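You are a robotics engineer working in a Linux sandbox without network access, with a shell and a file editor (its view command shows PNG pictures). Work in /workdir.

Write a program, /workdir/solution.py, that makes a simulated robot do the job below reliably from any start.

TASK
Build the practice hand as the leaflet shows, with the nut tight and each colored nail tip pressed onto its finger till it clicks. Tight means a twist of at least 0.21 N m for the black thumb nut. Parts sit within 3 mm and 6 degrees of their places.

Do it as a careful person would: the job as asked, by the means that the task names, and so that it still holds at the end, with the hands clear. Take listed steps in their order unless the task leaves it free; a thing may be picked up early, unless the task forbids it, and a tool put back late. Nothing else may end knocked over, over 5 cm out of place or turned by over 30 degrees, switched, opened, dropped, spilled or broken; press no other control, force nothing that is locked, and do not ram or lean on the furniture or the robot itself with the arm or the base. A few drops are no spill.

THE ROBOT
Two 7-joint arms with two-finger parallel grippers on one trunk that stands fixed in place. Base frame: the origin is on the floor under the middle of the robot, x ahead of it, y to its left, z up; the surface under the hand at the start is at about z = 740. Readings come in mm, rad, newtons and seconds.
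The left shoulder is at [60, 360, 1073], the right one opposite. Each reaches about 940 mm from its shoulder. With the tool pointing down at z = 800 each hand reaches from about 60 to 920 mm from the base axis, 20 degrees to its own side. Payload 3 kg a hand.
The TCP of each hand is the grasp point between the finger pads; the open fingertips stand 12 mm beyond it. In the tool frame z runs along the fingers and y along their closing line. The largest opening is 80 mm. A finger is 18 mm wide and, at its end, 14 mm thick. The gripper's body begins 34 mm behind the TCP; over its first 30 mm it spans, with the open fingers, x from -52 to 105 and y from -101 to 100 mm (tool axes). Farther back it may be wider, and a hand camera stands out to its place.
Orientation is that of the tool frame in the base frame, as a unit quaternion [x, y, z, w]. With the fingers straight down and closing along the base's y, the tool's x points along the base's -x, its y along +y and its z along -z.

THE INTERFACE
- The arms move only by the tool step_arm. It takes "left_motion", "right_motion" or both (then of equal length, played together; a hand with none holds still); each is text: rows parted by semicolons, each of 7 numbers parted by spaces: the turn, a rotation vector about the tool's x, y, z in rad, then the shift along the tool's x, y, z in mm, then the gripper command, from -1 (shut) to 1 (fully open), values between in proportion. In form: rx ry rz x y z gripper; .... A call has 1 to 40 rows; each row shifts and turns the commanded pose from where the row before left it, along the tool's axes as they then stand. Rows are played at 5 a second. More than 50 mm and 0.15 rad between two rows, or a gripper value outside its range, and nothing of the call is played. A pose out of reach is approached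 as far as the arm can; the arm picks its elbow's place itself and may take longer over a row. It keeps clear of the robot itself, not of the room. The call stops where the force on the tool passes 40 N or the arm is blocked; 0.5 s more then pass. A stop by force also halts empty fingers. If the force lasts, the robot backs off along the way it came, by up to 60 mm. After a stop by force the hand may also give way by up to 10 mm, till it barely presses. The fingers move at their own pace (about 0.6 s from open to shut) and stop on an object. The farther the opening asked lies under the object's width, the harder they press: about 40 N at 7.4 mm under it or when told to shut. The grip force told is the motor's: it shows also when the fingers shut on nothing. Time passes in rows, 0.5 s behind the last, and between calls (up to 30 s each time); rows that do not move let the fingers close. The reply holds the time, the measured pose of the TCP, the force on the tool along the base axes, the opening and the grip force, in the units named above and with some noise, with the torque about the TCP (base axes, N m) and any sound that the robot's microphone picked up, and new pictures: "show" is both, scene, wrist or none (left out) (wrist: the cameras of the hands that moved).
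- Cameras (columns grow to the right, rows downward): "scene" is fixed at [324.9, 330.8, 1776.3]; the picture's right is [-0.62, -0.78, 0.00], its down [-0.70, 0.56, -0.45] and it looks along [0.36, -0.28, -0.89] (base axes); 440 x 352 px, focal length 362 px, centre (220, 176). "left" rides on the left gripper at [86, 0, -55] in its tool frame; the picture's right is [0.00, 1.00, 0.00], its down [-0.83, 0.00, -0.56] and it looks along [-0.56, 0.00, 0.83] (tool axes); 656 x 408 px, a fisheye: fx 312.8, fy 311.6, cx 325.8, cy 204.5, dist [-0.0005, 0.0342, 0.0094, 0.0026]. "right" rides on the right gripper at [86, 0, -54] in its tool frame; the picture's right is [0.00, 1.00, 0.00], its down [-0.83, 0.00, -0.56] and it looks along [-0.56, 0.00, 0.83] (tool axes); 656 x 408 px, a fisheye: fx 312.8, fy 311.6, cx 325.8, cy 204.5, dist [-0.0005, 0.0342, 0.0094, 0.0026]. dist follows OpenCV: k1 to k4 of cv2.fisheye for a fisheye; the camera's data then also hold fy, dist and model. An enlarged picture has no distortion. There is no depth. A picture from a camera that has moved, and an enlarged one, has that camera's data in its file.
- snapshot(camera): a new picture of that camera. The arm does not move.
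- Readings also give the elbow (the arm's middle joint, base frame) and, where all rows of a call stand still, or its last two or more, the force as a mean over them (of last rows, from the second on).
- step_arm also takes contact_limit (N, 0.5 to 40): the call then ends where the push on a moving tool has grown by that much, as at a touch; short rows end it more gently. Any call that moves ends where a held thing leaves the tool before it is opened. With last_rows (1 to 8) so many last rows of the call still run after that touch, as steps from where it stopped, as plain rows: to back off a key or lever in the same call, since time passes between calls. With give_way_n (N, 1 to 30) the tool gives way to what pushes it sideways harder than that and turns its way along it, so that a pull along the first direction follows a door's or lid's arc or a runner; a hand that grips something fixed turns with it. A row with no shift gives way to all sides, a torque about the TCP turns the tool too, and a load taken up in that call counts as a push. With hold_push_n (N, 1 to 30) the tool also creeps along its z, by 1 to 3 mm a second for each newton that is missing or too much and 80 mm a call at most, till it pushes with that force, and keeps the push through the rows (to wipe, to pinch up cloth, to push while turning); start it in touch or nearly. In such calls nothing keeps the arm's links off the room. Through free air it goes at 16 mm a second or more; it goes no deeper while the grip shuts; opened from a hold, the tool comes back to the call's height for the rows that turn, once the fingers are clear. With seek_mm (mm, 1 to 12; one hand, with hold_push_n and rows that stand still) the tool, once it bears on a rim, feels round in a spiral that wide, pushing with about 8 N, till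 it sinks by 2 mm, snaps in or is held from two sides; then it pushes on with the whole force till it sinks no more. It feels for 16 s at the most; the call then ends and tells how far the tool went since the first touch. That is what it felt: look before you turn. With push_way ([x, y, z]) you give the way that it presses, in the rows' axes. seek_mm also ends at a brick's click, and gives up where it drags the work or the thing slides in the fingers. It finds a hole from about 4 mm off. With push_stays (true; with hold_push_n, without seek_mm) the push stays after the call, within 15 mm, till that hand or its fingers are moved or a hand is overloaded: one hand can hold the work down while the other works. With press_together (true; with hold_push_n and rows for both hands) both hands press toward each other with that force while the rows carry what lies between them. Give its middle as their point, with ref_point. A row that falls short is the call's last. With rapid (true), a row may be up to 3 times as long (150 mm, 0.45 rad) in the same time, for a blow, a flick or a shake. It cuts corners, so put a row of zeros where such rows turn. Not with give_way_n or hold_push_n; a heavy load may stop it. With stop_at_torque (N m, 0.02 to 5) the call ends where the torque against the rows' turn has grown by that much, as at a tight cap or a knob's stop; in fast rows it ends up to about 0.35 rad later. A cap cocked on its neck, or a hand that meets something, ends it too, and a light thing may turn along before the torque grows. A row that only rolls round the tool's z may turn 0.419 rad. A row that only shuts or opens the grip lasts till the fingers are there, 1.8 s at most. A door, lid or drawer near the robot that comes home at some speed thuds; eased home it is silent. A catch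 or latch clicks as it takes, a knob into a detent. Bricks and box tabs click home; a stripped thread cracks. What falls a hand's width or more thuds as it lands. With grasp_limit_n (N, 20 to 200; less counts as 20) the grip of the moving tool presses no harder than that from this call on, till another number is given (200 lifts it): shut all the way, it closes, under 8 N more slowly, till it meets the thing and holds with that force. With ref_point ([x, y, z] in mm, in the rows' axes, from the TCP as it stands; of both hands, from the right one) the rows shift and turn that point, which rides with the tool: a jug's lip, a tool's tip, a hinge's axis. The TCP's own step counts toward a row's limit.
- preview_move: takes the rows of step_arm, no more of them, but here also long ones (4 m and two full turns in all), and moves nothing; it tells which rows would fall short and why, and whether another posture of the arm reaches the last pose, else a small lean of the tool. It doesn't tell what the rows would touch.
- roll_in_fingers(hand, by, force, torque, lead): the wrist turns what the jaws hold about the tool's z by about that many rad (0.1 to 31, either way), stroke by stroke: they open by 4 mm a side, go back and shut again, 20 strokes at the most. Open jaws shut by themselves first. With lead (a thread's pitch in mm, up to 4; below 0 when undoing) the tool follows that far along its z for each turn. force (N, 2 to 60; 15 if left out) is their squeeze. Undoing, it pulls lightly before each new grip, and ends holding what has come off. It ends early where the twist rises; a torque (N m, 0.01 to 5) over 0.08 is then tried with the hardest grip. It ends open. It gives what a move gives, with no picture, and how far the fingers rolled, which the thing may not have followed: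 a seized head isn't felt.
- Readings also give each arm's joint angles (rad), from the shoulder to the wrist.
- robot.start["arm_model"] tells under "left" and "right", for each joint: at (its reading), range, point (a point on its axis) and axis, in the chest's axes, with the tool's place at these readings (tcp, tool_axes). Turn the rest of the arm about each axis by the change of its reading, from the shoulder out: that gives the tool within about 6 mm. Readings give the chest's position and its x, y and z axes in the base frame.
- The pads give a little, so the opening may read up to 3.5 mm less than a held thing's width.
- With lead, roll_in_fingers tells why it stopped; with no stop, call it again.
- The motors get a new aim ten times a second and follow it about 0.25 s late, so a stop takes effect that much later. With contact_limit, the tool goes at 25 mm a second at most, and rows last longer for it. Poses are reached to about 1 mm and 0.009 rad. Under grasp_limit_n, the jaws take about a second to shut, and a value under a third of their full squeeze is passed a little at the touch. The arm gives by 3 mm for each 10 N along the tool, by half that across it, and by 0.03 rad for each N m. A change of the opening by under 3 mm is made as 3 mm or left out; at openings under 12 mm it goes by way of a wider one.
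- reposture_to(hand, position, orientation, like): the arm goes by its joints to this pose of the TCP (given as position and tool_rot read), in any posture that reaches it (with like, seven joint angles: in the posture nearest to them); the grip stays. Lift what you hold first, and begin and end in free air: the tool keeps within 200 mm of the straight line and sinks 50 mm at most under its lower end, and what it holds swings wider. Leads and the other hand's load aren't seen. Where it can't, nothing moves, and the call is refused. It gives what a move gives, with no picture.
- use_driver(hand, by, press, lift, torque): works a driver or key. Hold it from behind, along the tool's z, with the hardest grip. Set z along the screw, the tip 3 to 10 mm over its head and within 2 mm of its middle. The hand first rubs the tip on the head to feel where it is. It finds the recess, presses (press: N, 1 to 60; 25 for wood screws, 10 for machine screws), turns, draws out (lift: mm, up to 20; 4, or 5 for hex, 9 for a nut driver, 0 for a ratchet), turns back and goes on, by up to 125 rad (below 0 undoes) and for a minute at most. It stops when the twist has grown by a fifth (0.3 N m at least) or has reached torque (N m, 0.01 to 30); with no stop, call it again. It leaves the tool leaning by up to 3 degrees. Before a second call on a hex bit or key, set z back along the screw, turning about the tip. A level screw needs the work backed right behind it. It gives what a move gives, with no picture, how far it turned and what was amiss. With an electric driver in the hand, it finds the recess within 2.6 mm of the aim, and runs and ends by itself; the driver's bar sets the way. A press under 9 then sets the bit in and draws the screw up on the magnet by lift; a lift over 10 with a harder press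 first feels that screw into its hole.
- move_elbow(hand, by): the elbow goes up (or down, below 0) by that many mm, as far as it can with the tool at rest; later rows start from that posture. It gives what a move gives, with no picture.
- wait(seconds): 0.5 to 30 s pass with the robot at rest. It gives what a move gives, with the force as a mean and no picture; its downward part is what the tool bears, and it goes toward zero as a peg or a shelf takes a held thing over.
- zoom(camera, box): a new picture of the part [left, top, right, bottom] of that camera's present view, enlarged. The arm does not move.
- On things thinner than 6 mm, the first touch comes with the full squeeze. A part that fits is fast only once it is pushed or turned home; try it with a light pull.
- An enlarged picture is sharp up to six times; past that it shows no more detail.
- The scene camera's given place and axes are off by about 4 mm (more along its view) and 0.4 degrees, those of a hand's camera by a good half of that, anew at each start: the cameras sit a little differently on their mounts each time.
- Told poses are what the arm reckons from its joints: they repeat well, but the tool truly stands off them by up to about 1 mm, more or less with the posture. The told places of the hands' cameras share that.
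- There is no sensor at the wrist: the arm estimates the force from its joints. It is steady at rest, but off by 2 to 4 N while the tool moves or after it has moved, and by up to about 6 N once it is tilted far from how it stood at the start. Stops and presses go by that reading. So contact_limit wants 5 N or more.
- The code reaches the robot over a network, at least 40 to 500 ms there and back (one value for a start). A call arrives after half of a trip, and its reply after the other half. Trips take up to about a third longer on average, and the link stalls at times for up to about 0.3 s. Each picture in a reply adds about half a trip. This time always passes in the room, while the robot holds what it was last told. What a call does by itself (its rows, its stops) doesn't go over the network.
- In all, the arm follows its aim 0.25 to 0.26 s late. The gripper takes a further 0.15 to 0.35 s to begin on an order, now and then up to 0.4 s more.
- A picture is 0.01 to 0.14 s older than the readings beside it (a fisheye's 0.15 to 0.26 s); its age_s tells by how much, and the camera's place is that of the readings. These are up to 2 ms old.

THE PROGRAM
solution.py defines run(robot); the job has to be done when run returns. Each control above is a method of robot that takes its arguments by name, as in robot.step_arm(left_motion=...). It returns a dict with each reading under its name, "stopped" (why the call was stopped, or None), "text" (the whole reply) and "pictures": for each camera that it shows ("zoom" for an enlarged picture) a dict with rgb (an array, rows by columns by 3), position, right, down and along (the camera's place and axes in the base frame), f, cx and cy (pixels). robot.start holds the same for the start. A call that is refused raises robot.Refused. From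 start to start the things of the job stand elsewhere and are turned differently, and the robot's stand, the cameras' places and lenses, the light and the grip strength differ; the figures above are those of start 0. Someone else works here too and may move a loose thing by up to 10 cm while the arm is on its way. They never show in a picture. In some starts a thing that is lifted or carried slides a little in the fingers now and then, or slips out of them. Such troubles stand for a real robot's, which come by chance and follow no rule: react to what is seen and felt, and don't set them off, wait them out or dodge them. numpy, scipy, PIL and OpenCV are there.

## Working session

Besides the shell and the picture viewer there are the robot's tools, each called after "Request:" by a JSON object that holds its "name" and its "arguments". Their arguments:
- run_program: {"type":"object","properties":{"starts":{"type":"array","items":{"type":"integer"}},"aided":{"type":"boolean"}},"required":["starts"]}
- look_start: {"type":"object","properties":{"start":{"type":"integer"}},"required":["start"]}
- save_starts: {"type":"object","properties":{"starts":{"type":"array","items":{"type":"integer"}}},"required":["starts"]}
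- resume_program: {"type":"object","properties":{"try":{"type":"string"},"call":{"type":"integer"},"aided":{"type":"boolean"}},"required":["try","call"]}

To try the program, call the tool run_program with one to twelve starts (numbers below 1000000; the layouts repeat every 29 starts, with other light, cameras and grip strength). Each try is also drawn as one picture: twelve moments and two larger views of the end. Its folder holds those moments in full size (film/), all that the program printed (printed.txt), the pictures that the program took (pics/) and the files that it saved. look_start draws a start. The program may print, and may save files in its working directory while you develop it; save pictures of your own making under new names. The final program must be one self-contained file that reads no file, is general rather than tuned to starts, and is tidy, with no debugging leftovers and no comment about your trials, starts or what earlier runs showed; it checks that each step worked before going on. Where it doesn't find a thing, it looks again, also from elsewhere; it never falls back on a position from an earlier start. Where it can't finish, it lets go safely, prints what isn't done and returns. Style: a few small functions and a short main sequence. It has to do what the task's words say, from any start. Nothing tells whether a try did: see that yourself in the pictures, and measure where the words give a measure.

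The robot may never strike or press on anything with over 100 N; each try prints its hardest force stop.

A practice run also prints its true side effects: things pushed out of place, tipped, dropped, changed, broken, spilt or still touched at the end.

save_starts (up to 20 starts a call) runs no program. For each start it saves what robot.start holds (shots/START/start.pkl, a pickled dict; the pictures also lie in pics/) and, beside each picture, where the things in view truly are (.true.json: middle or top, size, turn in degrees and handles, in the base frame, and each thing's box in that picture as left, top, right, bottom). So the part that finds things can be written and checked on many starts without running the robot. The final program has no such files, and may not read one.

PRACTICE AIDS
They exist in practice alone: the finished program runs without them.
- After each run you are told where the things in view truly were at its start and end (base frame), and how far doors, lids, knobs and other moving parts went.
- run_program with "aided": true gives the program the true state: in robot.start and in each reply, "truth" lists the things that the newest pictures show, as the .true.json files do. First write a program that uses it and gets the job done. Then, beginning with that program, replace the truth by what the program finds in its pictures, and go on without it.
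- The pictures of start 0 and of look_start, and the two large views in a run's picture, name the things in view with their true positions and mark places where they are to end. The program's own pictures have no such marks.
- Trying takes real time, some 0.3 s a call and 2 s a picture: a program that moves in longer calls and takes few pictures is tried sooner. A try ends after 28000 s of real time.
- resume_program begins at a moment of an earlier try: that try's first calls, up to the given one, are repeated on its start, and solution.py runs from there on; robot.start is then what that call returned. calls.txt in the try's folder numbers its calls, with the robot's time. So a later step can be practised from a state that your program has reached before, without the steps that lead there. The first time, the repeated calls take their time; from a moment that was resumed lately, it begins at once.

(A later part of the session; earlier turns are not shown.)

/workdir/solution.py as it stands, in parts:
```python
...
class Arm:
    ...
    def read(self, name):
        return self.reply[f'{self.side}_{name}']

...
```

```bash
cd /workdir && sed -n 520,1010p solution.py
```

```text
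GRIPPER_BODY = [box((-33, 33), (-101, 101), (34, 100)), box((-105, 52), (-26, 26), (34, 100)),
                box((-70, 70), (-70, 70), (100, 330))]


def jaw_boxes(opening):
    half = opening / 2
    return [piece * (1, side, 1) for side in (1, -1) for piece in (box((-9, 9), (half, half + 14.5), (-TIP, 8)),
                                                                   box((-11, 11), (half + 8, half + 38), (8, 34)))]


def collides(pose, opening, points, margin):
    """Whether any of the points lies within the margin of the gripper; the jaws get a third of it."""
    local = apply(inv(pose), points[norm(points[:, :2] - pose[:2, 3], axis=1) < 250])
    return any(np.all((local > piece.min(0) - gap) & (local < piece.max(0) + gap), axis=1).any()
               for pieces, gap in ((jaw_boxes(opening), margin / 3), (GRIPPER_BODY, margin)) for piece in pieces)


def lowest(pose, pieces):
    return apply(pose, np.vstack(pieces))[:, 2].min()


class Arm:
    def __init__(self, robot, side):
        self.robot, self.side, self.reply = robot, side, robot.start
        self.outward = 1 if side == 'left' else -1
        self.shoulder = np.add(robot.start['chest position'], robot.start['arm_model'][side]['point'][0])
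        self.mount = Body(Shape(), CAMERA)
        self.opening = 80
        self.held = None   # the part in the jaws, with its pose in the gripper's frame
        self.aim = None    # where the last move was to end, if it ran through
        self.heard = ''

    def read(self, name):
        return self.reply[f'{self.side}_{name}']

    @property
    def pose(self):
        tool = frame(*self.read('position'))
        tool[:3, :3] = Rotation.from_quat(self.read('tool_rot')).as_matrix()
        return tool @ TOOL

    def wrist_zero(self, pose):
        """The heading at this place in which the last joint is in the middle of its range."""
        x, y, _ = pose[:3, 3] - self.shoulder
        return np.degrees(np.arctan2(y, x)) - 45 * self.outward

    def spare_reach(self, pose):
        """How much farther the arm could stretch; negative also where the wrist cannot turn so."""
        if abs(wrap(heading(pose) - self.wrist_zero(pose))) > 155 or pose[1, 3] * self.outward < -260:
            return -np.inf
        x, y, z = apply(inv(pose), self.shoulder)
        return 711 - np.hypot(np.hypot(x, y) - 88, z - 207)

    def stop(self, pose):
        """The pose as place, tilt and heading, with the heading inside the wrist's range."""
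        yaw = self.wrist_zero(pose) + wrap(heading(pose) - self.wrist_zero(pose))
        return np.r_[vector(pose @ frame(rz=-yaw))[:5], yaw]

    def path(self, start, stops, step):
        """Poses row by row from the start through these stops."""
        for a, b in zip([self.stop(start), *stops], stops):
            count = int(np.ceil(max(norm((b - a)[:3]) / step, norm((b - a)[3:]) / 7) - .01))
            for stop in np.linspace(a, b, count + 1)[1:]:
                yield frame(*stop[:5]) @ frame(rz=stop[5])

    def play(self, rows, **options):
        """Plays rows of turns and shifts in the tool's axes; tells whether they ran to their end."""
        for first in range(0, len(rows), 40):
            text = ';'.join(' '.join(f'{value:.5f}' for value in (*row, self.opening / 40 - 1))
                            for row in rows[first:first + 40])
            self.reply = self.robot.step_arm(**{f'{self.side}_motion': text}, **options)
            self.heard += self.reply.get('heard') or ''
            if self.reply['stopped']:
                break
        if self.held and (self.read('finger_force') < 5 or self.read('width') < 5):
            pose, self.held = self.pose @ self.held.pose, None
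            raise Lost('it slipped out of the jaws', pose)
        return not self.reply['stopped']

    def move(self, *poses, step=40, onward=False, **options):
        """Goes through the poses; onward, it does not make up for what the last move fell short."""
        rows, here = [], self.aim if onward and self.aim is not None else self.pose
        for pose in self.path(here, [self.stop(pose) for pose in poses], step):
            shift = vector(inv(here @ TOOL) @ pose @ TOOL)
            rows.append([*np.radians(shift[3:]), *shift[:3]])
            here = pose
        through = self.play(rows + [[0] * 6], **options)
        self.aim = here if through else None
        return through

    def straighten(self):
        """Brings the elbow back over the shoulder if it has wandered round."""
        if abs(self.read('joint angles')[2]) > .6:
            with suppress(self.robot.Refused):
                self.reply = self.robot.reposture_to(hand=self.side, position=self.read('position'), orientation=self.read('tool_rot'),
                                                     like=self.robot.start[f'{self.side}_joint angles'])

    def set_jaws(self, opening):
        self.opening = min(opening, 80)
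        self.play([[0] * 6])

    def let_go(self, opening=0):
        """Opens the jaws, at least a little, and draws them back."""
        self.held = None
        self.set_jaws(max(opening, self.read('width') + 3.5))
        self.move(self.pose @ frame(z=40), step=6)

    def jaws(self):
        return Body(jaws_shape(self.read('width')), self.pose)

    def snapshot(self):
        return View(self.robot.snapshot(camera=self.side)['pictures'][self.side], self.read('position'), self.mount)

    def zoom(self, points=None):
        """An enlarged picture of these points, or of the middle of the view."""
        low, high = np.array([124., 0]), np.array([532., 408])
        if points is not None:
            pixels = project(self.robot.start['pictures'][self.side], apply(inv(self.pose @ self.mount.pose), points))
            pixels = pixels.clip((60, 0), (596, 408))
            middle, half = (pixels.min(0) + pixels.max(0)) / 2, np.clip(np.ptp(pixels, axis=0).max() / 2 + 15, 50, 204)
            low, high = (middle - half).clip(0), np.minimum(middle + half, (656, 408))
        reply = self.robot.zoom(camera=self.side, box=[*map(float, low), *map(float, high)])
        return View(reply['pictures']['zoom'], self.read('position'), self.mount)


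# ---------------------------------------------------------------- the bench: what lies where, and getting about

PARTS = ['palm', *FINGERS, 'cover', 'nut', *NAILS]
ROLLS = {'palm': (0,), 'cover': (0,), 'nut': (0, 90, 180), **dict.fromkeys(FINGERS, range(0, 360, 45)),
         **dict.fromkeys(NAILS, (0, 180))}   # to try on a fallen part
LOOSE_HEIGHT = 30   # no loose part stands higher
OUTLOOKS = (0, 0), (110, -130), (-60, -60)   # shifts of the parked arms, to see the table from elsewhere


def centre(body):
    return apply(body.pose, body.shape.middle)


def outline(body):
    return apply(body.pose, body.shape.cloud)


def around(point, radius):
    return [(max(low, at - radius), min(high, at + radius)) for at, (low, high) in zip(point, WORK_AREA)]


def likeliest(hits):
    return [pose for _, pose in sorted(hits, key=lambda hit: -hit[0])]


def variants(name, pose):
    """The pose, and others near it that the part's colours leave open."""
    if name in ('palm', 'cover'):
        return [pose @ frame(x, y) for x, y in product((0, -10, 10), repeat=2)]
    middle, turns = SHAPES[name].middle, (0, -9, 9) if name in FINGERS else range(0, 360, 30)
    return [pose @ frame(*middle, rz=turn) @ frame(*-middle) for turn in turns]


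def best_fit(view, shape, poses, doubt, others):
    """The body that suits the picture best when fitted from each of these poses, or None."""
    bodies = [Body(shape, pose, doubt) for pose in poses]
    for body in bodies:
        locate(view, [body, *others])
    return max(bodies, key=lambda body: body.support, default=None)


def socket_shows(view, nail):
    """Whether the picture has a dark hole where this nail tip's socket is."""
    pixels = (view.pixels(apply(nail.pose, circle(0, radius, 0))).astype(np.float32) for radius in (1.2, 4))
    hole, face = (cv2.remap(view.rgb, ring[None], None, cv2.INTER_LINEAR).mean() for ring in pixels)
    return bool(hole < .75 * face)


def fit_any_way_up(view, name, pose, others):
    """The part near this pose, however it has rolled; one that seems nearly level is taken to be level."""
    shape, doubt = SHAPES[name], (2.5, 2.5, 2.5, 10, 6, 8 if name in NAILS else 4)
    fits = [best_fit(view, shape, [start @ shape.rolled(roll) for start in variants(name, pose)], doubt, others)
            for roll in ROLLS[name]]
    fits = [best_fit(view, shape, [part.pose], (1, 1, 2.5, 8, 3, 2), others) for part in fits]
    part = fits[socket_shows(view, fits[1])] if name in NAILS else max(fits, key=lambda part: part.support)
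    tilt = np.degrees(np.cross(part.pose[:3, 2], (0, 0, np.sign(part.pose[2, 2]))))
    if norm(tilt) > (14 if name in NAILS else 4):
        return part
    flat = best_fit(view, shape, [frame(*centre(part), *tilt) @ frame(*-centre(part)) @ part.pose], (1, 1, 2.5, .01, .01, 2), others)
    return flat if flat.support > part.support - .12 else part


def triangulate(part, first, second, twin, floors, table):
    """Settles how far the part lies from the first view by its twin in the second; close over a floor, it lies on that."""
    eye, other_eye = first.camera[:3, 3], second.camera[:3, 3]
    sight = centre(part) - eye
    farther = np.linalg.lstsq(np.column_stack([sight, other_eye - centre(twin)]), other_eye - eye)[0][0] - 1
    points = outline(part) + farther * sight
    foot = points[points[:, 2] < points[:, 2].min() + 2].mean(0)
    under = (norm((floors - foot)[:, :2], axis=1) < 5) & (floors[:, 2] < foot[2] + 10)
    gap = points[:, 2].min() - floors[under, 2].max(initial=table)
    part.pose = frame(*sight * (farther - (abs(gap) < 5) * gap / sight[2])) @ part.pose


def colour_shows(view, part):
    """Whether the picture has the part's main colour where the part is taken to be."""
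    pixels = view.pixels(outline(part))[None].astype(np.float32)
    return cv2.remap(view.colours[part.shape.marks[0][0]], pixels, None, cv2.INTER_LINEAR).mean() > .15


def overlaps(part, other):
    """Whether more than a corner of the part would lie inside the other body."""
    points = apply(inv(other.pose), outline(part))
    depth = np.min([(points @ hull.equations[:, :3].T + hull.equations[:, 3]).max(1) for hull in other.shape.hulls], axis=0)
    return np.mean(depth < -3) > .1


class Bench:
    def __init__(self, robot):
        self.arms = [Arm(robot, 'left'), Arm(robot, 'right')]
        self.table = 740
        self.placed = {}                  # the leaflet, the rack, the stand and the parts built in so far
        self.guesses = {}                 # where each loose part may lie, the likeliest pose first
        self.upset = set()                # the parts that may not stand upright
        self.clutter = np.zeros((0, 3))   # points just over the table where something lies
        self.fumbles = 0                  # how many grasps in a row have come to nothing
        self.misses = Counter()           # how often each part has not gone in

    def known(self, but=None):
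        """The things in place, as bodies that a fit leaves where they are."""
        return [Body(body.shape, body.pose) for name, body in self.placed.items() if name != but]

    def assembly(self):
        """Points on the rack, the stand and all that is built on that."""
        return np.vstack([outline(body) for name, body in self.placed.items() if name != 'leaflet'])

    def anchor(self, view, hiders):
        """Moves the assembly to where this picture shows the stand: an arm's errors differ from posture to posture."""
        stand = Body(SHAPES['stand'], self.placed['stand'].pose, (1.5, 1.5, 1.5, .01, .01, .4))
        locate(view, [stand, *hiders, *self.known('stand')])
        change = stand.pose @ inv(self.placed['stand'].pose)
        for name in set(self.placed) - {'leaflet', 'rack'} if stand.support > .6 else ():
            self.placed[name].pose = change @ self.placed[name].pose

    def headroom(self, arm, pose, points):
        """How far the gripper has to rise from this pose for it and its load to pass over what is under them."""
        lifts = [0]
        for piece in (*jaw_boxes(arm.opening), *GRIPPER_BODY, *([outline(arm.held)] if arm.held else [])):
            corners = apply(pose, piece)
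            low, high = corners.min(0), corners.max(0)
            under = np.all((points[:, :2] > low[:2] - 25) & (points[:, :2] < high[:2] + 25), axis=1)
            lifts.append(points[under, 2].max(initial=self.table + LOOSE_HEIGHT) + 10 - low[2])
        return max(lifts)

    def cramped(self, arm, places):
        """How far these places are too near the leaflet, or too far from the shoulder, to turn the gripper freely."""
        ahead = apply(inv(self.placed['leaflet'].pose), places)
        return np.maximum(ahead[:, 0] - ahead[:, 2] / 2 + 105, norm((places - arm.shoulder)[:, :2], axis=1) - 780)

    def detour(self, arm, start, end):
        """Stops on a way that takes the load over as little but bare table as it can."""
        corners = np.array([start[:2], end[:2], (400, -550), (800, 550)])
        stops = np.vstack([start[:3], end[:3], grid(*zip(corners.min(0), corners.max(0)), start[2], 25)])
        things = np.vstack([self.clutter, self.assembly()])
        busy = KDTree(things[:, :2]).query(stops[:, :2])[0] < np.ptp(arm.held.shape.cloud[:, 0]) / 3 + 20
        close = KDTree(self.assembly()[:, :2]).query(stops[:, :2])[0] < 80
        cost = 1 + 2 * close + 8 * busy + 80 * (self.cramped(arm, stops) > 0)
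        lengths = distance_matrix(stops[:, :2], stops[:, :2]) + .01
        _, onward = dijkstra(lengths * (lengths < 60) * (cost + cost[:, None]), indices=1, return_predecessors=True)
        way = [0]
        while way[-1] != 1:
            way.append(onward[way[-1]])
        return [np.r_[stops[k, :2], stop[2:]] for k, stop in zip(way, np.linspace(start, end, len(way)))]

    def travel(self, arm, goal):
        """Takes the gripper over everything to the goal."""
        for other in self.arms:
            if other is not arm:
                self.park(other)
        ends = [arm.stop(arm.pose), arm.stop(goal)]
        for end in ends:
            end[0] -= np.clip(self.cramped(arm, end[None, :3])[0], 0, 200)
        step, points = 20 if arm.held else 40, self.assembly()
        route = [arm.pose, *arm.path(arm.pose, [*(self.detour(arm, *ends) if arm.held else ends), arm.stop(goal)], step)]
        if not arm.move(*(raised(pose, self.headroom(arm, pose, points)) for pose in route), goal, step=step + 5):
            raise Lost(f'the {arm.side} arm was stopped on its way')

    def park(self, arm, shift=(0, 0)):
        home = frame(460 + shift[0], (420 + shift[1]) * arm.outward, self.table + 350)
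        if norm(arm.pose[:3, 3] - home[:3, 3]) > 20:
            up = raised(arm.pose, max(0, self.table + 150 - arm.pose[2, 3]))
            arm.move(up, frame(min(0, 660 - up[0, 3])) @ up, home, step=48)
            arm.straighten()

    def look(self, arm):
        view = arm.snapshot()
        view.colours = colour_maps(view, self.table)
        return view

    def note_clutter(self, view, area, bodies):
        points = grid(*area, self.table + 9, 3)
        points = points[in_sight(view, points, bodies, 3)]
        column, row = view.pixels(points).round().astype(int).T
        low, high = np.transpose(area)
        outside = np.any((self.clutter[:, :2] < low) | (self.clutter[:, :2] > high), axis=1)
        self.clutter = np.vstack([self.clutter[outside], points[view.colours['table'][row, column] < .2]])

    def survey(self, shift):
        """Looks over the table with both hands' cameras, and tells whether the stand and the leaflet are known."""
        for arm in self.arms:
            self.park(arm, shift)
        looks = [(self.look(arm), arm.jaws()) for arm in self.arms]
        for name, height, yaws, doubt in (('leaflet', 0, range(-36, 37, 3), (4, 15, .1, .1, .3, 2)),
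                                          ('stand', STAND_HEIGHT, range(0, 360, 4), (5, 7, 1, .01, .01, 2))):
            if name not in self.placed:
                fits = [best_fit(view, SHAPES[name], [pose], doubt, [jaws]) for view, jaws in looks
                        for _, pose in spot([view], SHAPES[name], self.table + height, self.known(), yaws=yaws)]
                best = max(fits, key=lambda body: body.support, default=None)
                if best is None or best.support < .7:
                    return False
                self.placed[name] = best
        for name in set(PARTS) - set(self.placed):
            height = self.table + POST_HEIGHT * (name in NAILS)
            self.guesses[name] = likeliest(hit for view, jaws in looks
                                           for hit in spot([view], SHAPES[name], height, [jaws, *self.known()]))
        for (view, jaws), side in zip(looks, ((0, WORK_AREA[1][1]), (WORK_AREA[1][0], 0))):
            self.note_clutter(view, (WORK_AREA[0], side), [jaws, *self.known()])
        return True

    def calibrate(self, arm, turn):
        """Finds how the camera sits on the gripper, from the jaws and from the stand seen from two sides."""
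        stand, scenes = self.placed['stand'], []
        arm.mount.pose = CAMERA
        for yaw, opening in ((0, 80), (-120 * arm.outward, 40)):
            arm.opening = opening
            self.travel(arm, frame(*apply(stand.pose, (-40, 10, 120)), rz=yaw + turn * arm.outward))
            view, jaws = arm.zoom(), arm.jaws()
            seen = Body(jaws.shape, view.gripper, (2.5, 2.5, 2.5, 0, 0, 0))
            locate(view, [seen])
            arm.mount.pose = inv(seen.pose) @ view.camera
            jaws.pose, stand.doubt = view.gripper, (3, 3, 2, .01, .01, 1)
            locate(view, [stand, jaws])
            scenes.append((view, [stand, jaws]))
        arm.mount.doubt = (3, 3, 3, .25, .25, .25)
        for _ in range(2):
            fit(scenes, {stand: stand.pose, arm.mount: CAMERA})
        self.table = stand.pose[2, 3] - STAND_HEIGHT
        return min(stand.support, seen.support) > .6

    def vantage(self, point):
        """Takes the nearer arm to where its camera looks down on the point."""
        arm = min(self.arms, key=lambda arm: norm(point[:2] - arm.shoulder[:2]))
        way = (arm.shoulder - point) * (1, 1, 0) / norm((arm.shoulder - point)[:2])
        for back in range(0, 200, 15):
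            pose = frame(*back * way) @ frame(point[0] - 25, point[1], self.table + 150)
            if arm.spare_reach(pose) > 0 and not collides(pose, 80, outline(self.placed['leaflet']), 20):
                break
        arm.opening = 80
        self.travel(arm, pose)
        return arm

    def inspect(self, name, guess):
        """Looks from near by for a part that stands upright round where it was thought to be."""
        shape, point = SHAPES[name], apply(guess, SHAPES[name].middle)
        arm = self.vantage(point)
        view, area, others = self.look(arm), around(point, 130), [arm.jaws(), *self.known()]
        for _, pose in spot([view], shape, guess[2, 3], others, area)[:2]:
            near = arm.zoom(apply(pose, shape.cloud))
            part = best_fit(near, shape, variants(name, pose), (2, 2, .5, .01, .01, 8 if name in NAILS else 3), others)
            if part.support > (.85 if name in NAILS else .6):
                self.note_clutter(view, area, [part, *others])
                return part
        return None

    def whereabouts(self, name, guess, views):
        """Level poses near which a fallen part may lie: where its colours show, the lower the likelier, and under the guess."""
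        shape, plain, things = SHAPES[name], [copy(view) for view in views], self.assembly()
        for view in plain:
            view.colours = {**view.colours, 'table': 1 - view.colours[shape.marks[0][0]]}
        area, poses = around(apply(guess, shape.middle), 130), []
        for pose in likeliest((merit - height / 300, pose) for height in range(0, 56, 6)
                              for merit, pose in spot(plain, shape, self.table + height, self.known(), area)):
            if all(norm((pose - other)[:2, 3]) > 25 for other in poses):
                poses.append(pose)
        under = KDTree(apply(guess, shape.cloud)[:, :2]).query(things[:, :2])[0] < 3
        floor = np.percentile([*things[under, 2], self.table], 93)   # thin pins do not hold it up
        return [*poses[:3], frame(*guess[:2, 3], floor, rz=heading(guess))]

    def examine(self, name, guess):
        """Looks from two places for a part that may have fallen and lie any way up on anything."""
        shape, point = SHAPES[name], apply(guess, SHAPES[name].middle)
        arm = self.vantage(point)
        first, views, fits = arm.pose, [self.look(arm)], []
        hiders = [Body(body.shape, raised(body.pose, -3)) for body in self.known()]   # what it lies on does not hide it
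        arm.move(frame(y=np.copysign(75, arm.shoulder[1] - first[1, 3])) @ first)
        views.append(self.look(arm))
        for pose in self.whereabouts(name, guess, views):
            if all(part.support < .75 for part, _ in fits):
                near = arm.zoom(apply(pose, shape.cloud))
                part = fit_any_way_up(near, name, pose, [arm.jaws(), *hiders])
                if part.support > .55 and colour_shows(views[1], part):
                    fits.append((part, near))
        arm.move(first)
        floors = np.vstack([outline(body) for thing, body in self.placed.items() if thing in ('stand', 'rack')])
        for part, near in sorted(fits, key=lambda pair: -pair[0].support):
            again, sight = arm.zoom(outline(part)), centre(part) - near.camera[:3, 3]
            depths = [frame(*share * sight) @ part.pose for share in (0, -.06, .06, -.12, .12)]
            twin = best_fit(again, shape, depths, (3, 3, 3, 2, 2, 2), [arm.jaws(), *hiders])
            triangulate(part, near, again, twin, floors, self.table)
            possible = outline(part)[:, 2].min() > self.table - 4 and not any(overlaps(part, body) for body in self.known())
            if possible and part.support * twin.support > .42:
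                self.note_clutter(views[0], around(point, 130), [part, arm.jaws(), *self.known()])
                return part
        return None

    def on_post(self, name, part):
        return name in NAILS and part.pose[2, 2] > .9 and abs(part.pose[2, 3] - self.table - POST_HEIGHT) < 2.5

    def note_rack(self, nail):
        """Takes the rack to lie under a nail tip on a post: the nearest post, or at first the middle one."""
        along = (inv(self.placed.get('rack', nail).pose) @ nail.pose)[1, 3]
        post = np.clip(round(along / POST_SPACING), -2, 2)
        self.placed['rack'] = Body(SHAPES['rack'], nail.pose @ frame(0, -post * POST_SPACING, -POST_HEIGHT))

    def find(self, name):
        for shift in (None, *OUTLOOKS):
            if shift is not None:
                self.survey(shift)
                self.guesses[name].append(self.placed['stand'].pose @ frame(-50))
                self.upset.add(name)
            while self.guesses[name]:
                part = (self.examine if name in self.upset else self.inspect)(name, self.guesses[name].pop(0))
                if part:
                    self.guesses[name].insert(0, part.pose)
                    if self.on_post(name, part):
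                        self.note_rack(part)
                    return part
        raise Failed('it is nowhere to be seen')


# ---------------------------------------------------------------- picking parts up

@dataclass
class Handling:
    places: tuple   # where along it the jaws can take it; the first is the one to build it in
    height: float   # of these places
    yaws: tuple     # of the gripper as it builds the part in, the better one first
    rims: tuple     # how high over its seat it meets the edges of its pins or its slot
    hover: tuple    # from how far ahead of its seat and how high over it the camera sees both


HANDLING = {
    'palm': Handling((33, 44), 10, (180,), (STUD_TOP, COVER_TOP), (50, STUD_TOP + 10)),
    'cover': Handling((33, 44), 6, (180,), (STUD_TOP - PALM_TOP, COVER_TOP - PALM_TOP), (50, STUD_TOP - PALM_TOP + 10)),
    'nut': Handling((0,), 8, tuple(range(0, 360, 20)), (STUD_TOP - COVER_TOP,), (0, 40)),
    **{name: Handling((-at, -15, -30, 8 - FINGERS[name].length), 7, (180, 0) if name == 'thumb' else (180,), (6,), (0, 16))
       for name, at in (('index', 28), ('thumb', 30), ('little', 24), ('ring', 64), ('middle', 70))},
    **{colour: Handling((-3,), 5.5, (0, 180), (4,), (0, 26)) for colour in NAILS},
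}
BITE = frame(z=-7)   # the place between the pads that does the holding


@dataclass
class Way:
    """How an arm takes hold of a part."""
    arm: Arm
    grip: np.ndarray   # the gripper's pose in the part's frame once the jaws are shut
    pose: np.ndarray   # where the open gripper goes
    opening: float


def base_of(name):
    return NAILS.get(name, 'palm' if name in FINGERS else 'stand')


def seat(bench, name):
    """Where the part is to end."""
    base = base_of(name)
    pose = bench.placed[base].pose if base in bench.placed else seat(bench, base)
    if name in NAILS:
        return pose @ frame(FINGERS[base].peg, 0, NAIL_BED)
    if name in FINGERS:
        return pose @ slot_pose(name) @ frame(z=PAD_TOP, rz=FINGERS[name].splay)
    return pose @ frame(z={'palm': 0, 'cover': PALM_TOP, 'nut': COVER_TOP}[name])


def seated_gripper(bench, arm, name, held):
    """Where the gripper has to be for a part that it holds like this to sit in its seat."""
    pose = seat(bench, name) @ inv(held)
    if name == 'nut':
        pose = frame(*seat(bench, name)[:3, 3], rz=arm.wrist_zero(pose) + 45 * arm.outward + heading(held)) @ inv(held)
    return pose


def roll_of(name, pose):
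    """How far a part is rolled over, on its long axis if it has one; a slant does not count."""
```

```bash
cd /workdir && sed -n 1010,1490p solution.py
```

```text
    """How far a part is rolled over, on its long axis if it has one; a slant does not count."""
    if name == 'nut':
        return 90 * round(np.arctan2(norm(pose[2, :2]), pose[2, 2]) / (np.pi / 2))
    roll = np.degrees(np.arctan2(pose[2, 1], pose[2, 2]))
    if name in NAILS:
        return 180 * (abs(roll) > 90)
    return roll if name in FINGERS and abs(roll) > 8 else 0


def grip_on(name, yaw, pitch=0, place=None, roll=0):
    """The gripper's pose in the frame of a part that it holds from above while that lies in this roll."""
    how = HANDLING[name]
    spot = frame(how.places[0] if place is None else place, 0, how.height, rz=yaw)
    return SHAPES[name].rolled(-roll) @ spot @ frame(ry=pitch) @ inv(BITE)


def between_jaws(shape, grip):
    """The points of a part that lie between the jaws of a gripper with this pose in its frame."""
    return shape.cloud[abs(apply(inv(grip), shape.cloud)[:, 0]) < 10]


def span(shape, grip):
    return 2 * abs(apply(inv(grip), between_jaws(shape, grip))[:, 1]).max()


def stance(bench, arm, part, grip, points, skew=np.eye(4)):
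    """The way to this grip, with the jaws raised till they are free; None unless they reach the part's lower third."""
    open_grip = grip @ BITE @ skew @ inv(BITE)
    pose = part.pose @ open_grip
    if arm.spare_reach(pose) < 0 or span(part.shape, open_grip) > 72:
        return None
    heights = apply(part.pose, between_jaws(part.shape, grip))[:, 2]
    for play in (14, 7):
        opening, way = min(80, span(part.shape, open_grip) + play), None
        for lift in (5, 4, 3, 2, 1, 0):
            there = raised(pose, lift)
            tips = lowest(there, jaw_boxes(opening))
            if min(tips - .5, lowest(there, GRIPPER_BODY) - 6) < bench.table or collides(there, opening, points, 5):
                break
            if tips < heights.min() + np.ptp(heights) / 3:
                way = Way(arm, grip, there, opening)
        if way:
            return way
    return None


def direct_grips(bench, name):
    """(cost, arm, grip) for each way of holding the part in which it can be built in."""
    how, things = HANDLING[name], np.vstack([bench.assembly(), outline(bench.placed['leaflet'])])
    for arm, yaw, pitch in product(bench.arms, how.yaws, (0,) if name == 'nut' else range(-15, 16, 3)):
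        grip = grip_on(name, yaw, pitch)
        end = seated_gripper(bench, arm, name, inv(grip))
        if arm.spare_reach(end) >= 0 and not collides(end, span(SHAPES[name], grip), things[things[:, 2] > end[2, 3] + 12], 5):
            yield abs(pitch) + 8 * how.yaws.index(yaw) * (name != 'nut') + max(0, 5 - arm.spare_reach(end) / 6), arm, grip


def best_way(bench, part, grips, points):
    """The best way that there is to one of these (cost, arm, grip), or None."""
    def cost(choice):
        pose = part.pose @ choice[2]
        return choice[0] + max(0, 5 - choice[1].spare_reach(pose) / 6) + abs(heading(pose)) / 90
    return next(filter(None, (stance(bench, arm, part, grip, points) for _, arm, grip in sorted(grips, key=cost))), None)


def awkward_ways(bench, name, part, points):
    """Each way to lift the part at all, the mildest first; leaning into a rolled finger begins to turn it up."""
    def cost(pitch, lean, swivel, place):
        return abs(pitch) + 2.5 * abs(lean - wanted) + abs(swivel) * (.5 + abs(place - part.shape.middle[0]) / 50)
    how, roll = HANDLING[name], roll_of(name, part.pose)
    wanted = np.clip(roll, -12, 12) * (name in FINGERS)
    yaws, pitches = how.yaws if name == 'nut' else (0, 180), range(-15, 16, 3) if name in NAILS else range(-36, 37, 3)
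    swivels = range(-60, 61, 15) if name in FINGERS else (0, -12, 12) if name in ('palm', 'cover') else (0,)
    choices = sorted(product(pitches, (0,) if name in NAILS else range(-12, 13, 6), swivels, how.places), key=lambda choice: cost(*choice))
    for (pitch, lean, swivel, place), yaw, arm in product(choices, yaws, bench.arms):
        skew = frame(ry=-pitch) @ frame(rz=swivel) @ frame(ry=pitch)
        way = stance(bench, arm, part, grip_on(name, yaw, pitch, place, roll - lean), points, skew)
        if way:
            yield way


def bare_places(bench, name, near, points):
    """Level poses with room round them for the part and the jaws, the nearest first."""
    shape = SHAPES[name]
    places = grid((440, 700), (-420, 420), bench.table, 30)
    places = places[KDTree(points[:, :2]).query(places[:, :2])[0] > norm(np.ptp(shape.cloud[:, :2], axis=0)) / 2 + 30]
    poses = [frame(*place, rz=yaw) @ frame(*-shape.middle[:2]) for place in places for yaw in range(0, 360, 30)]
    near = near @ shape.rolled(-roll_of(name, near))
    return sorted(poses, key=lambda pose: norm((pose - near)[:2, 3]) + abs(wrap(heading(pose) - heading(near))) / 2)


def obstacles(bench, part):
    """Points on all that the gripper must not touch when it takes this part; its shadow does not count."""
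    loose = bench.clutter[KDTree(outline(part)[:, :2]).query(bench.clutter[:, :2])[0] > 14]
    return np.vstack([loose + (0, 0, 6), loose - (0, 0, 4), *map(outline, bench.placed.values())])


def grasp(bench, name, part, way):
    """Takes the part after a look from above and another from between the jaws, and lifts it a little."""
    arm, before, offset = way.arm, centre(part), inv(part.pose) @ way.pose
    arm.opening, part.doubt = way.opening, (1.5, 1.5, .8, .01, .01, 2)
    bench.travel(arm, raised(way.pose, 80))
    locate(arm.zoom(outline(part)), [part, arm.jaws(), *bench.known()])
    if part.support < .5 or norm(centre(part) - before) > 6:
        raise Lost('it has been moved')
    there = part.pose @ offset
    bench.fumbles += 1
    arm.move(there @ frame(z=24), step=15)
    arm.move(there, step=3, contact_limit=9)
    if arm.pose[2, 3] > there[2, 3] + 2.5:
        raise Lost('something is in the way of the jaws')
    locate(arm.zoom(outline(part)), [part, arm.jaws(), *bench.known()])
    if part.support < .35:
        raise Lost('it has been moved')
    if norm((part.pose @ offset - arm.pose)[:3, 3] * (1, 1, 2)) > 1.5:
        arm.move(part.pose @ offset, step=3, contact_limit=7)
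    x, _, z = apply(inv(arm.pose @ BITE) @ part.pose @ way.grip, BITE[:3, 3])
    arm.set_jaws(0)
    if not .6 < arm.read('width') / span(part.shape, way.grip) < 1.2:
        arm.let_go(way.opening)
        raise Lost('the jaws did not get it')
    arm.held = Body(part.shape, frame(x, 0, z) @ inv(way.grip))
    bench.clutter = bench.clutter[KDTree(outline(part)[:, :2]).query(bench.clutter[:, :2])[0] > 14 * (name not in NAILS)]
    arm.move(raised(arm.pose, 8), step=3)
    bench.fumbles = 0


def hold_in_view(bench, arm, name, view):
    """Finds how the part lies in the jaws, where it may have slid."""
    part, doubt = None, (1.5, .4, .3 if name in NAILS else 1, .5, 1.5, .6)
    for slides, sags in (((0,), (0, -4, 4)), ((0, -5, 5, -10, 10), (0, -6, 6, -12, 12)), ((0,), range(-40, 41, 8))):
        starts = [view.gripper @ frame(x) @ BITE @ frame(ry=sag) @ inv(BITE) @ arm.held.pose for x in slides for sag in sags]
        rival = best_fit(view, SHAPES[name], starts, doubt, [arm.jaws(), *bench.known()])
        part = rival if part is None or rival.support > part.support + .03 else part
        if part.support > (.92 if name in NAILS else .8):
            break
    if part.support > .5:
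        arm.held.pose = inv(view.gripper) @ part.pose
    return part


def good_place(bench, name, arm, grip, places, points):
    """The pose in the first of these places in which the arm can let the part go, so that it is easy to get at; or None."""
    shape, roll = SHAPES[name], roll_of(name, inv(grip))
    lying = shape.rolled(roll - np.clip(roll, -20, 20) * (name in FINGERS))
    lying = raised(lying, -min(lowest(lying, [shape.cloud]), lowest(lying @ grip, GRIPPER_BODY) - 6.5,
                               lowest(lying @ grip, jaw_boxes(span(shape, grip) + 7)) - 1))
    grips = sorted(direct_grips(bench, name), key=lambda choice: choice[0])
    grips = [choice for choice in grips if choice[0] < grips[0][0] + 4]
    for place in places:
        there = place @ lying @ grip
        if arm.spare_reach(there) > 20 and not collides(there, span(shape, grip) + 14, points, 5) \
                and best_way(bench, Body(shape, place), grips, points):
            return place @ lying
    return None


def set_aside(bench, arm, name):
    """Lays the part in the jaws on the table; a rolled finger is turned toward upright as far as the gripper can lean."""
    part, grip = Body(arm.held.shape, arm.pose @ arm.held.pose), inv(arm.held.pose)
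    points = obstacles(bench, part)
    pose = good_place(bench, name, arm, grip, bare_places(bench, name, part.pose, points), points)
    if pose is None:
        raise Failed('there is no room to lay it down')
    bench.travel(arm, raised(pose @ grip, 18))
    arm.move(raised(pose @ grip, -4), step=3, contact_limit=6)
    arm.let_go(arm.read('width') + 14)
    bench.guesses[name].insert(0, raised(pose, -lowest(pose, [part.shape.cloud]) + bench.table))


def roll_in_jaws(bench, arm):
    """Finds how far the closing jaws have rolled the part."""
    shape, pose = arm.held.shape, arm.pose @ arm.held.pose
    view = arm.zoom(apply(pose, shape.cloud))
    part = best_fit(view, shape, [pose @ shape.rolled(roll) for roll in range(-45, 46, 15)], (1.5, 1, 1.5, 6, 2, 1),
                    [arm.jaws(), *bench.known()])
    if part.support > .6:
        arm.held.pose = inv(view.gripper) @ part.pose


def transfer(bench, name, part, points):
    """Takes the part in any way there is and lays it down where it is easy to get at; tells whether there was a way."""
    places = bare_places(bench, name, part.pose, points)
    for way in islice(awkward_ways(bench, name, part, points), 12):
        if good_place(bench, name, way.arm, way.grip, places, points) is not None:
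            grasp(bench, name, part, way)
            if name in FINGERS and roll_of(name, inv(way.grip)):
                roll_in_jaws(bench, way.arm)
            set_aside(bench, way.arm, name)
            return True
    return False


def open_shifts(bench, name, part, points):
    """Shifts that take a part toward room and within reach, the best first; a nut on its rim is to tip onto its collar."""
    def cost(shift):
        crowding = sum(np.mean(1 / (1 + walls.query(cloud + share * shift)[0])) for share in (.125, .5, 1))
        stretch = min(bench.cramped(arm, (centre(part) + shift)[None])[0] for arm in bench.arms)
        been_there = any(norm(part.pose[:2, 3] + shift[:2] - pose[:2, 3]) < 30 for pose in bench.guesses[name])
        return crowding + max(stretch, 0) / 400 + been_there / 4 + (name == 'nut') * shift @ part.pose[:3, 2] / 40
    cloud = outline(part)
    walls = KDTree(points[points[:, 2] > cloud[:, 2].min() + 3])
    return sorted(circle(0, 40, 0, 24)[1:], key=cost)[:12]


def strokes(name, part, shift):
    """(pose, shift, press) for the shut jaws: low behind the part to push it, or else with an edge on its top to drag it."""
    cloud, ahead = outline(part), frame(*centre(part)[:2], rz=np.degrees(np.arctan2(shift[1], shift[0])))
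    back, _, low = apply(inv(ahead), cloud).min(0)
    heights = () if name == 'nut' else np.arange(low + 2, cloud[:, 2].max() - 2, 3)
    for height, aside, yaw in product(heights, (0, -5, 5), range(0, 360, 90)):
        yield ahead @ frame(back - (17 if yaw % 180 else 11.5), aside, height + TIP, rz=yaw), 1.4 * shift, 0
    top = frame(*centre(part)[:2], cloud[norm((cloud - centre(part))[:, :2], axis=1) < 6, 2].max())
    for pitch, yaw, side in product(range(0, 37, 6), sorted(range(-165, 181, 15), key=abs), (1, -1)):
        yield top @ frame(rz=yaw) @ frame(ry=side * pitch) @ frame(-side * 7, 0, TIP), shift, 2


def free_strokes(bench, name, part, points):
    """Each (arm, pose, shift, press) of a stroke on which the gripper touches nothing but the part."""
    for way in open_shifts(bench, name, part, points):
        for (pose, shift, press), arm in product(strokes(name, part, way), bench.arms):
            stops = [frame(*share * shift) @ pose for share in (0, .125, .3, .5, .75, 1)]
            if lowest(pose, GRIPPER_BODY) > bench.table + 9 and all(
                    arm.spare_reach(stop) > 0 and not collides(stop, 0, points, 5) for stop in stops):
                yield arm, pose, frame(*shift), press


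def draw_out(bench, name, part, points):
    """Pushes or drags a part into the open that the jaws cannot take as it lies."""
    arm, pose, shift, press = next(free_strokes(bench, name, part, points), (None,) * 4)
    if arm is None:
        raise Failed('there is no way to get at it')
    arm.opening = 0
    bench.travel(arm, raised(pose, 14))
    arm.move(raised(pose, -2 * press), step=2, contact_limit=6)
    if arm.pose[2, 3] < pose[2, 3] + 2 * (1 + press):
        start = raised(arm.pose, -press)
        arm.move(start, shift @ start, step=3)
    arm.move(raised(arm.pose, 30), step=6)
    bench.guesses[name].insert(0, shift @ part.pose)
    bench.upset.add(name)


def hand_over(bench, name, part, points):
    """Turns a nail tip or the nut over by passing it to the other hand; tells whether there was room to take it."""
    grips = [grip_on(name, yaw, 0, part.shape.middle[0], 180) for yaw in HANDLING[name].yaws]
    way = best_way(bench, part, list(product([0], bench.arms, grips)), points)
    if way is None:
        return False
    giver, taker = way.arm, next(arm for arm in bench.arms if arm is not way.arm)
    grasp(bench, name, part, way)
    meeting = frame(480, 0, bench.table + 135)
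    bench.travel(giver, meeting @ frame(rx=-90 * giver.outward) @ inv(BITE))
    hold_in_view(bench, giver, name, giver.zoom(apply(giver.pose @ giver.held.pose, part.shape.cloud)))
    if abs(centre(giver.held)[0]) > 2.5:
        raise Lost('it has slid in the jaws')
    there = giver.pose @ frame(*centre(giver.held), rx=180) @ frame(rz=90 * giver.outward) @ inv(BITE)
    taker.opening = 45
    taker.move(raised(there @ frame(z=60), 60), there @ frame(z=60), there @ frame(z=20))
    taker.move(there, step=4, contact_limit=7)
    taker.set_jaws(0)
    if abs(taker.read('width') - np.ptp(part.shape.cloud[:, 0]) + 1) > 3:
        taker.let_go(45)
        raise Lost('the other hand did not get it')
    taker.held = Body(part.shape, inv(taker.pose) @ giver.pose @ giver.held.pose)
    giver.let_go(30)
    set_aside(bench, taker, name)
    bench.park(taker)
    return True


def pick(bench, name):
    """Gets the part into the jaws of an arm that can build it in."""
    for _ in range(12):
        part = bench.find(name)
        points, roll = obstacles(bench, part), roll_of(name, part.pose)
        on_post, on_rim = bench.on_post(name, part), name == 'nut' and roll == 90
        if on_post or bench.fumbles < 2 and not on_rim:
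            way = not roll and best_way(bench, part, direct_grips(bench, name), points)
            if way:
                grasp(bench, name, part, way)
                return way.arm
            if roll and name not in FINGERS and hand_over(bench, name, part, points) or transfer(bench, name, part, points):
                continue
        if on_post:
            break
        bench.fumbles = 0
        draw_out(bench, name, part, points)
    raise Failed('there is no way to take it')


# ---------------------------------------------------------------- building parts in

def measure(bench, arm, name):
    """Finds the part in the jaws and its seat in one picture, so that the arm's own errors cancel."""
    view, jaws = arm.zoom(), arm.jaws()
    part = Body(SHAPES[name], view.gripper @ arm.held.pose)
    bench.anchor(view, [jaws, part])
    base = base_of(name)
    if base != 'stand':
        bench.placed[base].doubt = (1, 1, .2, .05, .05, 1)
        locate(view, [bench.placed[base], part, jaws, *bench.known(base)])
    if name in NAILS:
        view = arm.zoom(np.vstack([outline(part), apply(seat(bench, name), part.shape.cloud)]))
        bench.placed[base].doubt = (.5, .5, .1, .05, .05, .2)
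        locate(view, [bench.placed[base], part, jaws, *bench.known(base)])
    return hold_in_view(bench, arm, name, view)


def line_up(bench, arm, name):
    """Brings the part near its seat and tells where the gripper has to go from there."""
    ahead, height = HANDLING[name].hover
    hover = raised(seated_gripper(bench, arm, name, arm.held.pose), height) @ frame(ahead)
    if norm(arm.pose[:2, 3] - hover[:2, 3]) > 10:
        bench.travel(arm, hover)
    else:
        arm.move(hover, step=10)
    measure(bench, arm, name)
    goal = seated_gripper(bench, arm, name, arm.held.pose)
    if goal[2, 2] < np.cos(np.radians(24)):
        raise Lost('it has turned in the jaws')
    return goal


def wiggle_in(arm, rim, radius):
    """Sinks past a rim on a star of short strokes, which makes up for the errors of eye and arm."""
    arm.move(raised(rim, 3), step=5, onward=True, contact_limit=9)
    if arm.pose[2, 3] < rim[2, 3] + 5:
        points = [frame(*apply(frame(rz=160 * k), (radius, 0, -.5 - k / 6))) @ rim for k in range(10)]
        arm.move(*points, raised(rim, -2), step=.7 * radius, onward=True)


def click_on(arm):
    """Presses the nail tip in the jaws down, and tells whether it has clicked."""
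    for force in (13, 18, 22):
        if not arm.heard:
            arm.play([[0] * 6] * 10, hold_push_n=force)
    return bool(arm.heard)


def lower(bench, arm, name):
    """Lowers the part in the jaws onto its pins or into its slot."""
    how = HANDLING[name]
    for _ in range(1 if name in NAILS else 3):
        goal, radius = line_up(bench, arm, name), (1.4, 1.9, 2.4)[bench.misses[name] % 3]
        arm.move(raised(goal, how.hover[1]), step=10)
        arm.heard = ''
        for rim in how.rims:
            wiggle_in(arm, raised(goal, rim), radius)
        arm.move(raised(goal, -1), step=2, onward=True, contact_limit=7)
        if name in NAILS:
            if click_on(arm):
                return
        else:
            part = measure(bench, arm, name)
            off = vector(inv(seat(bench, name)) @ part.pose)
            if off[2] < (9 if name == 'nut' else 2):
                return
        bench.misses[name] += 1
        arm.move(raised(arm.pose, how.hover[1] - (arm.pose[2, 3] - goal[2, 3])), step=4)
    raise Lost('it does not go in')


def twist(arm, by, torque):
    """Turns the nut by so many rad at most, and tells whether it has taken this torque in N m."""
    arm.reply = arm.robot.roll_in_fingers(hand=arm.side, by=by, force=15, torque=torque, lead=1.25)
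    return 'torque asked' in (arm.reply['stopped'] or '')


def square_up(bench, arm):
    """Sets the jaws upright round the nut if they lean or have wandered off the stud."""
    x, y, z = (seat(bench, 'nut') @ grip_on('nut', 0))[:3, 3]
    upright = frame(x, y, np.clip(arm.pose[2, 3], z, z + 8), rz=heading(arm.pose))
    if norm(vector(inv(upright) @ arm.pose)) > 3.5:
        arm.set_jaws(50)
        arm.move(upright, step=3, contact_limit=9)


def tighten(bench, arm):
    """Spins the nut down and pulls it tight, less hard if the jaws slide; tells whether it is as tight as asked."""
    arm.held = None
    for _ in range(7):
        square_up(bench, arm)
        if twist(arm, 25, .15) and any(twist(arm, 1, torque) for torque in (.3, .27, .24)):
            return True
    return False


def check(bench, arm, name):
    """Makes sure that the part has stayed in its seat."""
    arm.opening = 60
    arm.move(raised(arm.pose, 10))
    view, jaws = arm.zoom(), arm.jaws()
    bench.anchor(view, [jaws, Body(SHAPES[name], seat(bench, name))])
    part = Body(SHAPES[name], seat(bench, name), (1, 1, 1, 1, 1, 2))
    locate(view, [part, jaws, *bench.known()])
    off = vector(inv(seat(bench, name)) @ part.pose)
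    if part.support < .5 or norm(off[:3]) > 3 or off[2] > 2.2:
        raise Failed('it is not down on the cover') if name == 'nut' else Lost('it has not stayed in its seat', part.pose)
    bench.placed[name] = part


def build_in(bench, name):
    """Takes one part from where it lies to its seat."""
    arm = pick(bench, name)
    lower(bench, arm, name)
    loose = name == 'nut' and not tighten(bench, arm)
    arm.let_go()
    if loose:
        raise Failed('it does not get tight')
    check(bench, arm, name)


def fetch_out(bench, name):
    """Moves a part that lies close behind the stand, while there is nothing on that to hinder the gripper."""
    for guess in bench.guesses[name][:1]:
        x, y, _ = apply(inv(bench.placed['stand'].pose) @ guess, SHAPES[name].middle)
        if x > 62 and abs(y) < 120:
            part = bench.find(name)
            transfer(bench, name, part, obstacles(bench, part))


# ---------------------------------------------------------------- the job

def insist(step, bench, name):
    """Does a step with a part, and starts it over whenever the part gets lost on the way."""
    for _ in range(12):
        try:
            for arm in bench.arms:
                if arm.held:
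                    set_aside(bench, arm, name)
            return step(bench, name)
        except Lost as trouble:
            reason, *whereabouts = trouble.args
            print(f'{name}: {reason}; looking for it again')
            bench.guesses[name][:0] = whereabouts
            bench.upset.add(name)
    raise Failed('it gets lost again and again')


def prepare(bench):
    """Finds what lies where and how the cameras sit, and clears the gap behind the stand."""
    if not any(bench.survey(shift) for shift in OUTLOOKS):
        raise Failed('the stand or the leaflet is nowhere to be seen')
    for arm in reversed(bench.arms):
        if not any(bench.calibrate(arm, turn) for turn in (0, 25, -20)):
            raise Failed(f'the {arm.side} camera does not make out the stand')
    row = sorted((name for name in NAILS if bench.guesses[name]), key=lambda name: bench.guesses[name][0][1, 3])
    if len(row) == len(NAILS):
        insist(Bench.find, bench, row[2])   # the middle one tells where the rack lies
    for name in PARTS[:-len(NAILS)]:
        with suppress(Failed):
            insist(fetch_out, bench, name)


def withdraw(bench):
    """Lays down whatever is still in the jaws and takes both arms away."""
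    for arm in bench.arms:
        if arm.held:
            with suppress(Failed, Lost):
                set_aside(bench, arm, next(name for name in PARTS if SHAPES[name] is arm.held.shape))
    for arm in bench.arms:
        bench.park(arm)


def run(robot):
    bench = Bench(robot)
    try:
        prepare(bench)
        for name in PARTS:
            insist(build_in, bench, name)
        print('The hand is built.')
    except (Failed, Lost, robot.Refused) as trouble:
        print('Not done:', ', '.join(name for name in PARTS if name not in bench.placed), '-', trouble.args[0])
    finally:
        withdraw(bench)
```

```bash
cd /workdir && cat > unused.py <<'EOF'
import ast,re,collections
src=open('solution.py').read()
t=ast.parse(src)
names=collections.Counter(re.findall(r'[A-Za-z_]\w*',src))
for n in ast.walk(t):
    if isinstance(n,(ast.FunctionDef,ast.ClassDef)) and names[n.name]<2: print('unused def',n.name)
    if isinstance(n,(ast.Import,ast.ImportFrom)):
        for a in n.names:
            if names[a.asname or a.name]<2: print('unused import',a.name)
for n in t.body:
    if isinstance(n,ast.Assign):
        for x in ast.walk(n.targets[0]):
            if isinstance(x,ast.Name) and names[x.id]<2: print('unused const',x.id)
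for f in ast.walk(t):
    if isinstance(f,ast.FunctionDef):
        st={x.id for x in ast.walk(f) if isinstance(x,ast.Name) and isinstance(x.ctx,ast.Store)}|{a.arg for a in f.args.args}
        ld={x.id for x in ast.walk(f) if isinstance(x,ast.Name) and isinstance(x.ctx,ast.Load)}
        u=st-ld-{'_','self'}
        if u: print('unused locals',f.name,u)
import builtins
glob={x.id for n in t.body if isinstance(n,ast.Assign) for tt in n.targets for x in ast.walk(tt) if isinstance(x,ast.Name)}|{n.name for n in t.body if isinstance(n,(ast.FunctionDef,ast.ClassDef))}|{a.asname or a.name for n in t.body if isinstance(n,(ast.Import,ast.ImportFrom)) for a in n.names}
allst={x.id for x in ast.walk(t) if isinstance(x,ast.Name) and isinstance(x.ctx,ast.Store)}|{a.arg for a in ast.walk(t) if isinstance(a,ast.arg)}|{n.name for n in ast.walk(t) if isinstance(n,(ast.FunctionDef,ast.ExceptHandler))}
for x in ast.walk(t):
    if isinstance(x,ast.Name) and x.id not in glob|allst and not hasattr(builtins,x.id): print('undefined',x.id,x.lineno)
print('longest line',max(map(len,src.splitlines())))
print([ (f.name,f.end_lineno-f.lineno+1) for f in ast.walk(t) if isinstance(f,ast.FunctionDef) and f.end_lineno-f.lineno>24])
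EOF
python3 unused.py; grep -nE 'log\(|truth|dump\(|save\(|_TAG|_end\b|open\(' solution.py; grep -n ' #D$' src/[a-w]_*.py | wc -l;  grep -n ' #D$' src/[a-w]_*.py; ls runs | tail -14
```

```text
unused def run
unused def __post_init__
unused locals spot {'merit'}
longest line 139
[('fit', 28), ('grasp', 28), ('hand_over', 26), ('examine', 26)]
473:    logs = np.log(view.rgb + 2) - np.log(np.median(view.rgb[row, column], axis=0) + 2)
37
src/e_arm.py:99:            log('ELBOW',self.side,self.read('elbow'),self.read('joint angles')) #D
src/e_arm.py:103:            log('  now',self.read('elbow'),self.read('joint angles'),self.read('position'),self.reply['stopped']) #D
src/f_bench.py:48:    log('  socket %.2f'%(hole/face)) #D
src/f_bench.py:75:    log('  gap %.1f'%gap,vector(inv(part.pose)@twin.pose)[3:]) #D
src/f_bench.py:82:    log('  colour %.2f'%cv2.remap(view.colours[part.shape.marks[0][0]], pixels, None, cv2.INTER_LINEAR).mean()) #D
src/f_bench.py:223:        log('cal',arm.side,vector(inv(CAMERA)@arm.mount.pose),vector(stand.pose),stand.support,seen.support) #D
src/f_bench.py:286:            log('EXAMINE',name,vector(part.pose),'sup %.2f %.2f'%(part.support,twin.support),[k for k,b in self.placed.items() if overlaps(part,b)]); truth(name,part.pose) #D
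src/f_bench.py:301:        log('RACK',post,along,vector(self.placed['rack'].pose)) #D
src/g_pick.py:169:    truth(name,part.pose) #D
src/g_pick.py:173:        log('  correct',(part.pose @ offset - arm.pose)[:3, 3]) #D
src/g_pick.py:195:    log('measure',name,'slid',vector(inv(BITE)@inv(view.gripper)@part.pose@inv(arm.held.pose)@BITE),'sup %.2f'%part.support); truth(name,part.pose) #D
src/g_pick.py:224:    log('ASIDE',name,vector(pose),'roll %.0f'%roll_of(name,pose),'drop %.1f'%(lowest(pose,[part.shape.cloud])-bench.table)) #D
src/g_pick.py:227:    log('  down',arm.pose[2,3]-(pose@grip)[2,3],'gap %.1f'%(lowest(arm.pose@arm.held.pose,[part.shape.cloud])-bench.table)) #D
src/g_pick.py:238:    log('ROLLINJAWS',vector(inv(pose)@part.pose),'sup %.2f'%part.support); truth(_name(part),part.pose) #D
src/g_pick.py:248:            log('TRANSFER',name,way.arm.side,'roll %.0f'%roll_of(name,part.pose),'grip',vector(way.grip),'there',vector(inv(part.pose@way.grip)@way.pose),'open %.0f'%way.opening) #D
src/g_pick.py:288:                log('DRAG',name,arm.side,'press',press,'pose',vector(pose),'way',shift) #D
src/g_pick.py:300:    log('  touch',(arm.pose-pose)[:3,3]) #D
src/g_pick.py:304:    log('  dragged',(arm.pose-pose)[:3,3],arm.read('force')) #D
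src/g_pick.py:317:    log('HAND',name,giver.side) #D
src/g_pick.py:326:    log('  meet',vector(giver.pose),vector(there),giver.read('joint angles')) #D
src/g_pick.py:328:    log('  near',vector(inv(there)@taker.pose),taker.read('joint angles'),taker.reply['text'][-200:]) #D
src/g_pick.py:330:    log('  there',vector(inv(there)@taker.pose)); save(taker.zoom(),name) #D
src/g_pick.py:332:    log('  shut',taker.read('width'),taker.read('force'),giver.read('force')) #D
src/g_pick.py:338:    save(taker.zoom(),name) #D
src/h_build.py:61:            log('circled',vector(inv(goal)@arm.pose),arm.read('force')) #D
src/h_build.py:63:        log('lower',name,radius,'left',vector(inv(goal)@arm.pose),'held',vector(arm.held.pose)) #D
src/h_build.py:70:            log('off',off) #D
src/h_build.py:81:    log('rolled',torque,arm.reply.get('fingers rolled'),arm.reply['stopped']) #D
src/h_build.py:89:    log('square',vector(inv(upright)@arm.pose)) #D
src/h_build.py:114:    log(name,'OFF',off,'sup %.2f'%part.support); truth(name,part.pose) #D
src/i_main.py:7:    log('=====',step.__name__,name) #D
src/i_main.py:8:    _TAG[0]=name #D
src/i_main.py:18:            log('LOST',name,reason) #D
src/i_main.py:34:    dump(bench,'cal') #D
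src/i_main.py:56:            dump(bench,name) #D
src/i_main.py:59:        log('EXC',tb()) #D
src/i_main.py:62:        _end(bench) #D
033_start6
033_start9
034_start41
034_start42
034_start43
034_start44
034_start45
034_start46
034_start47
034_start48
034_start58
034_start59
034_start60
034_start61
```

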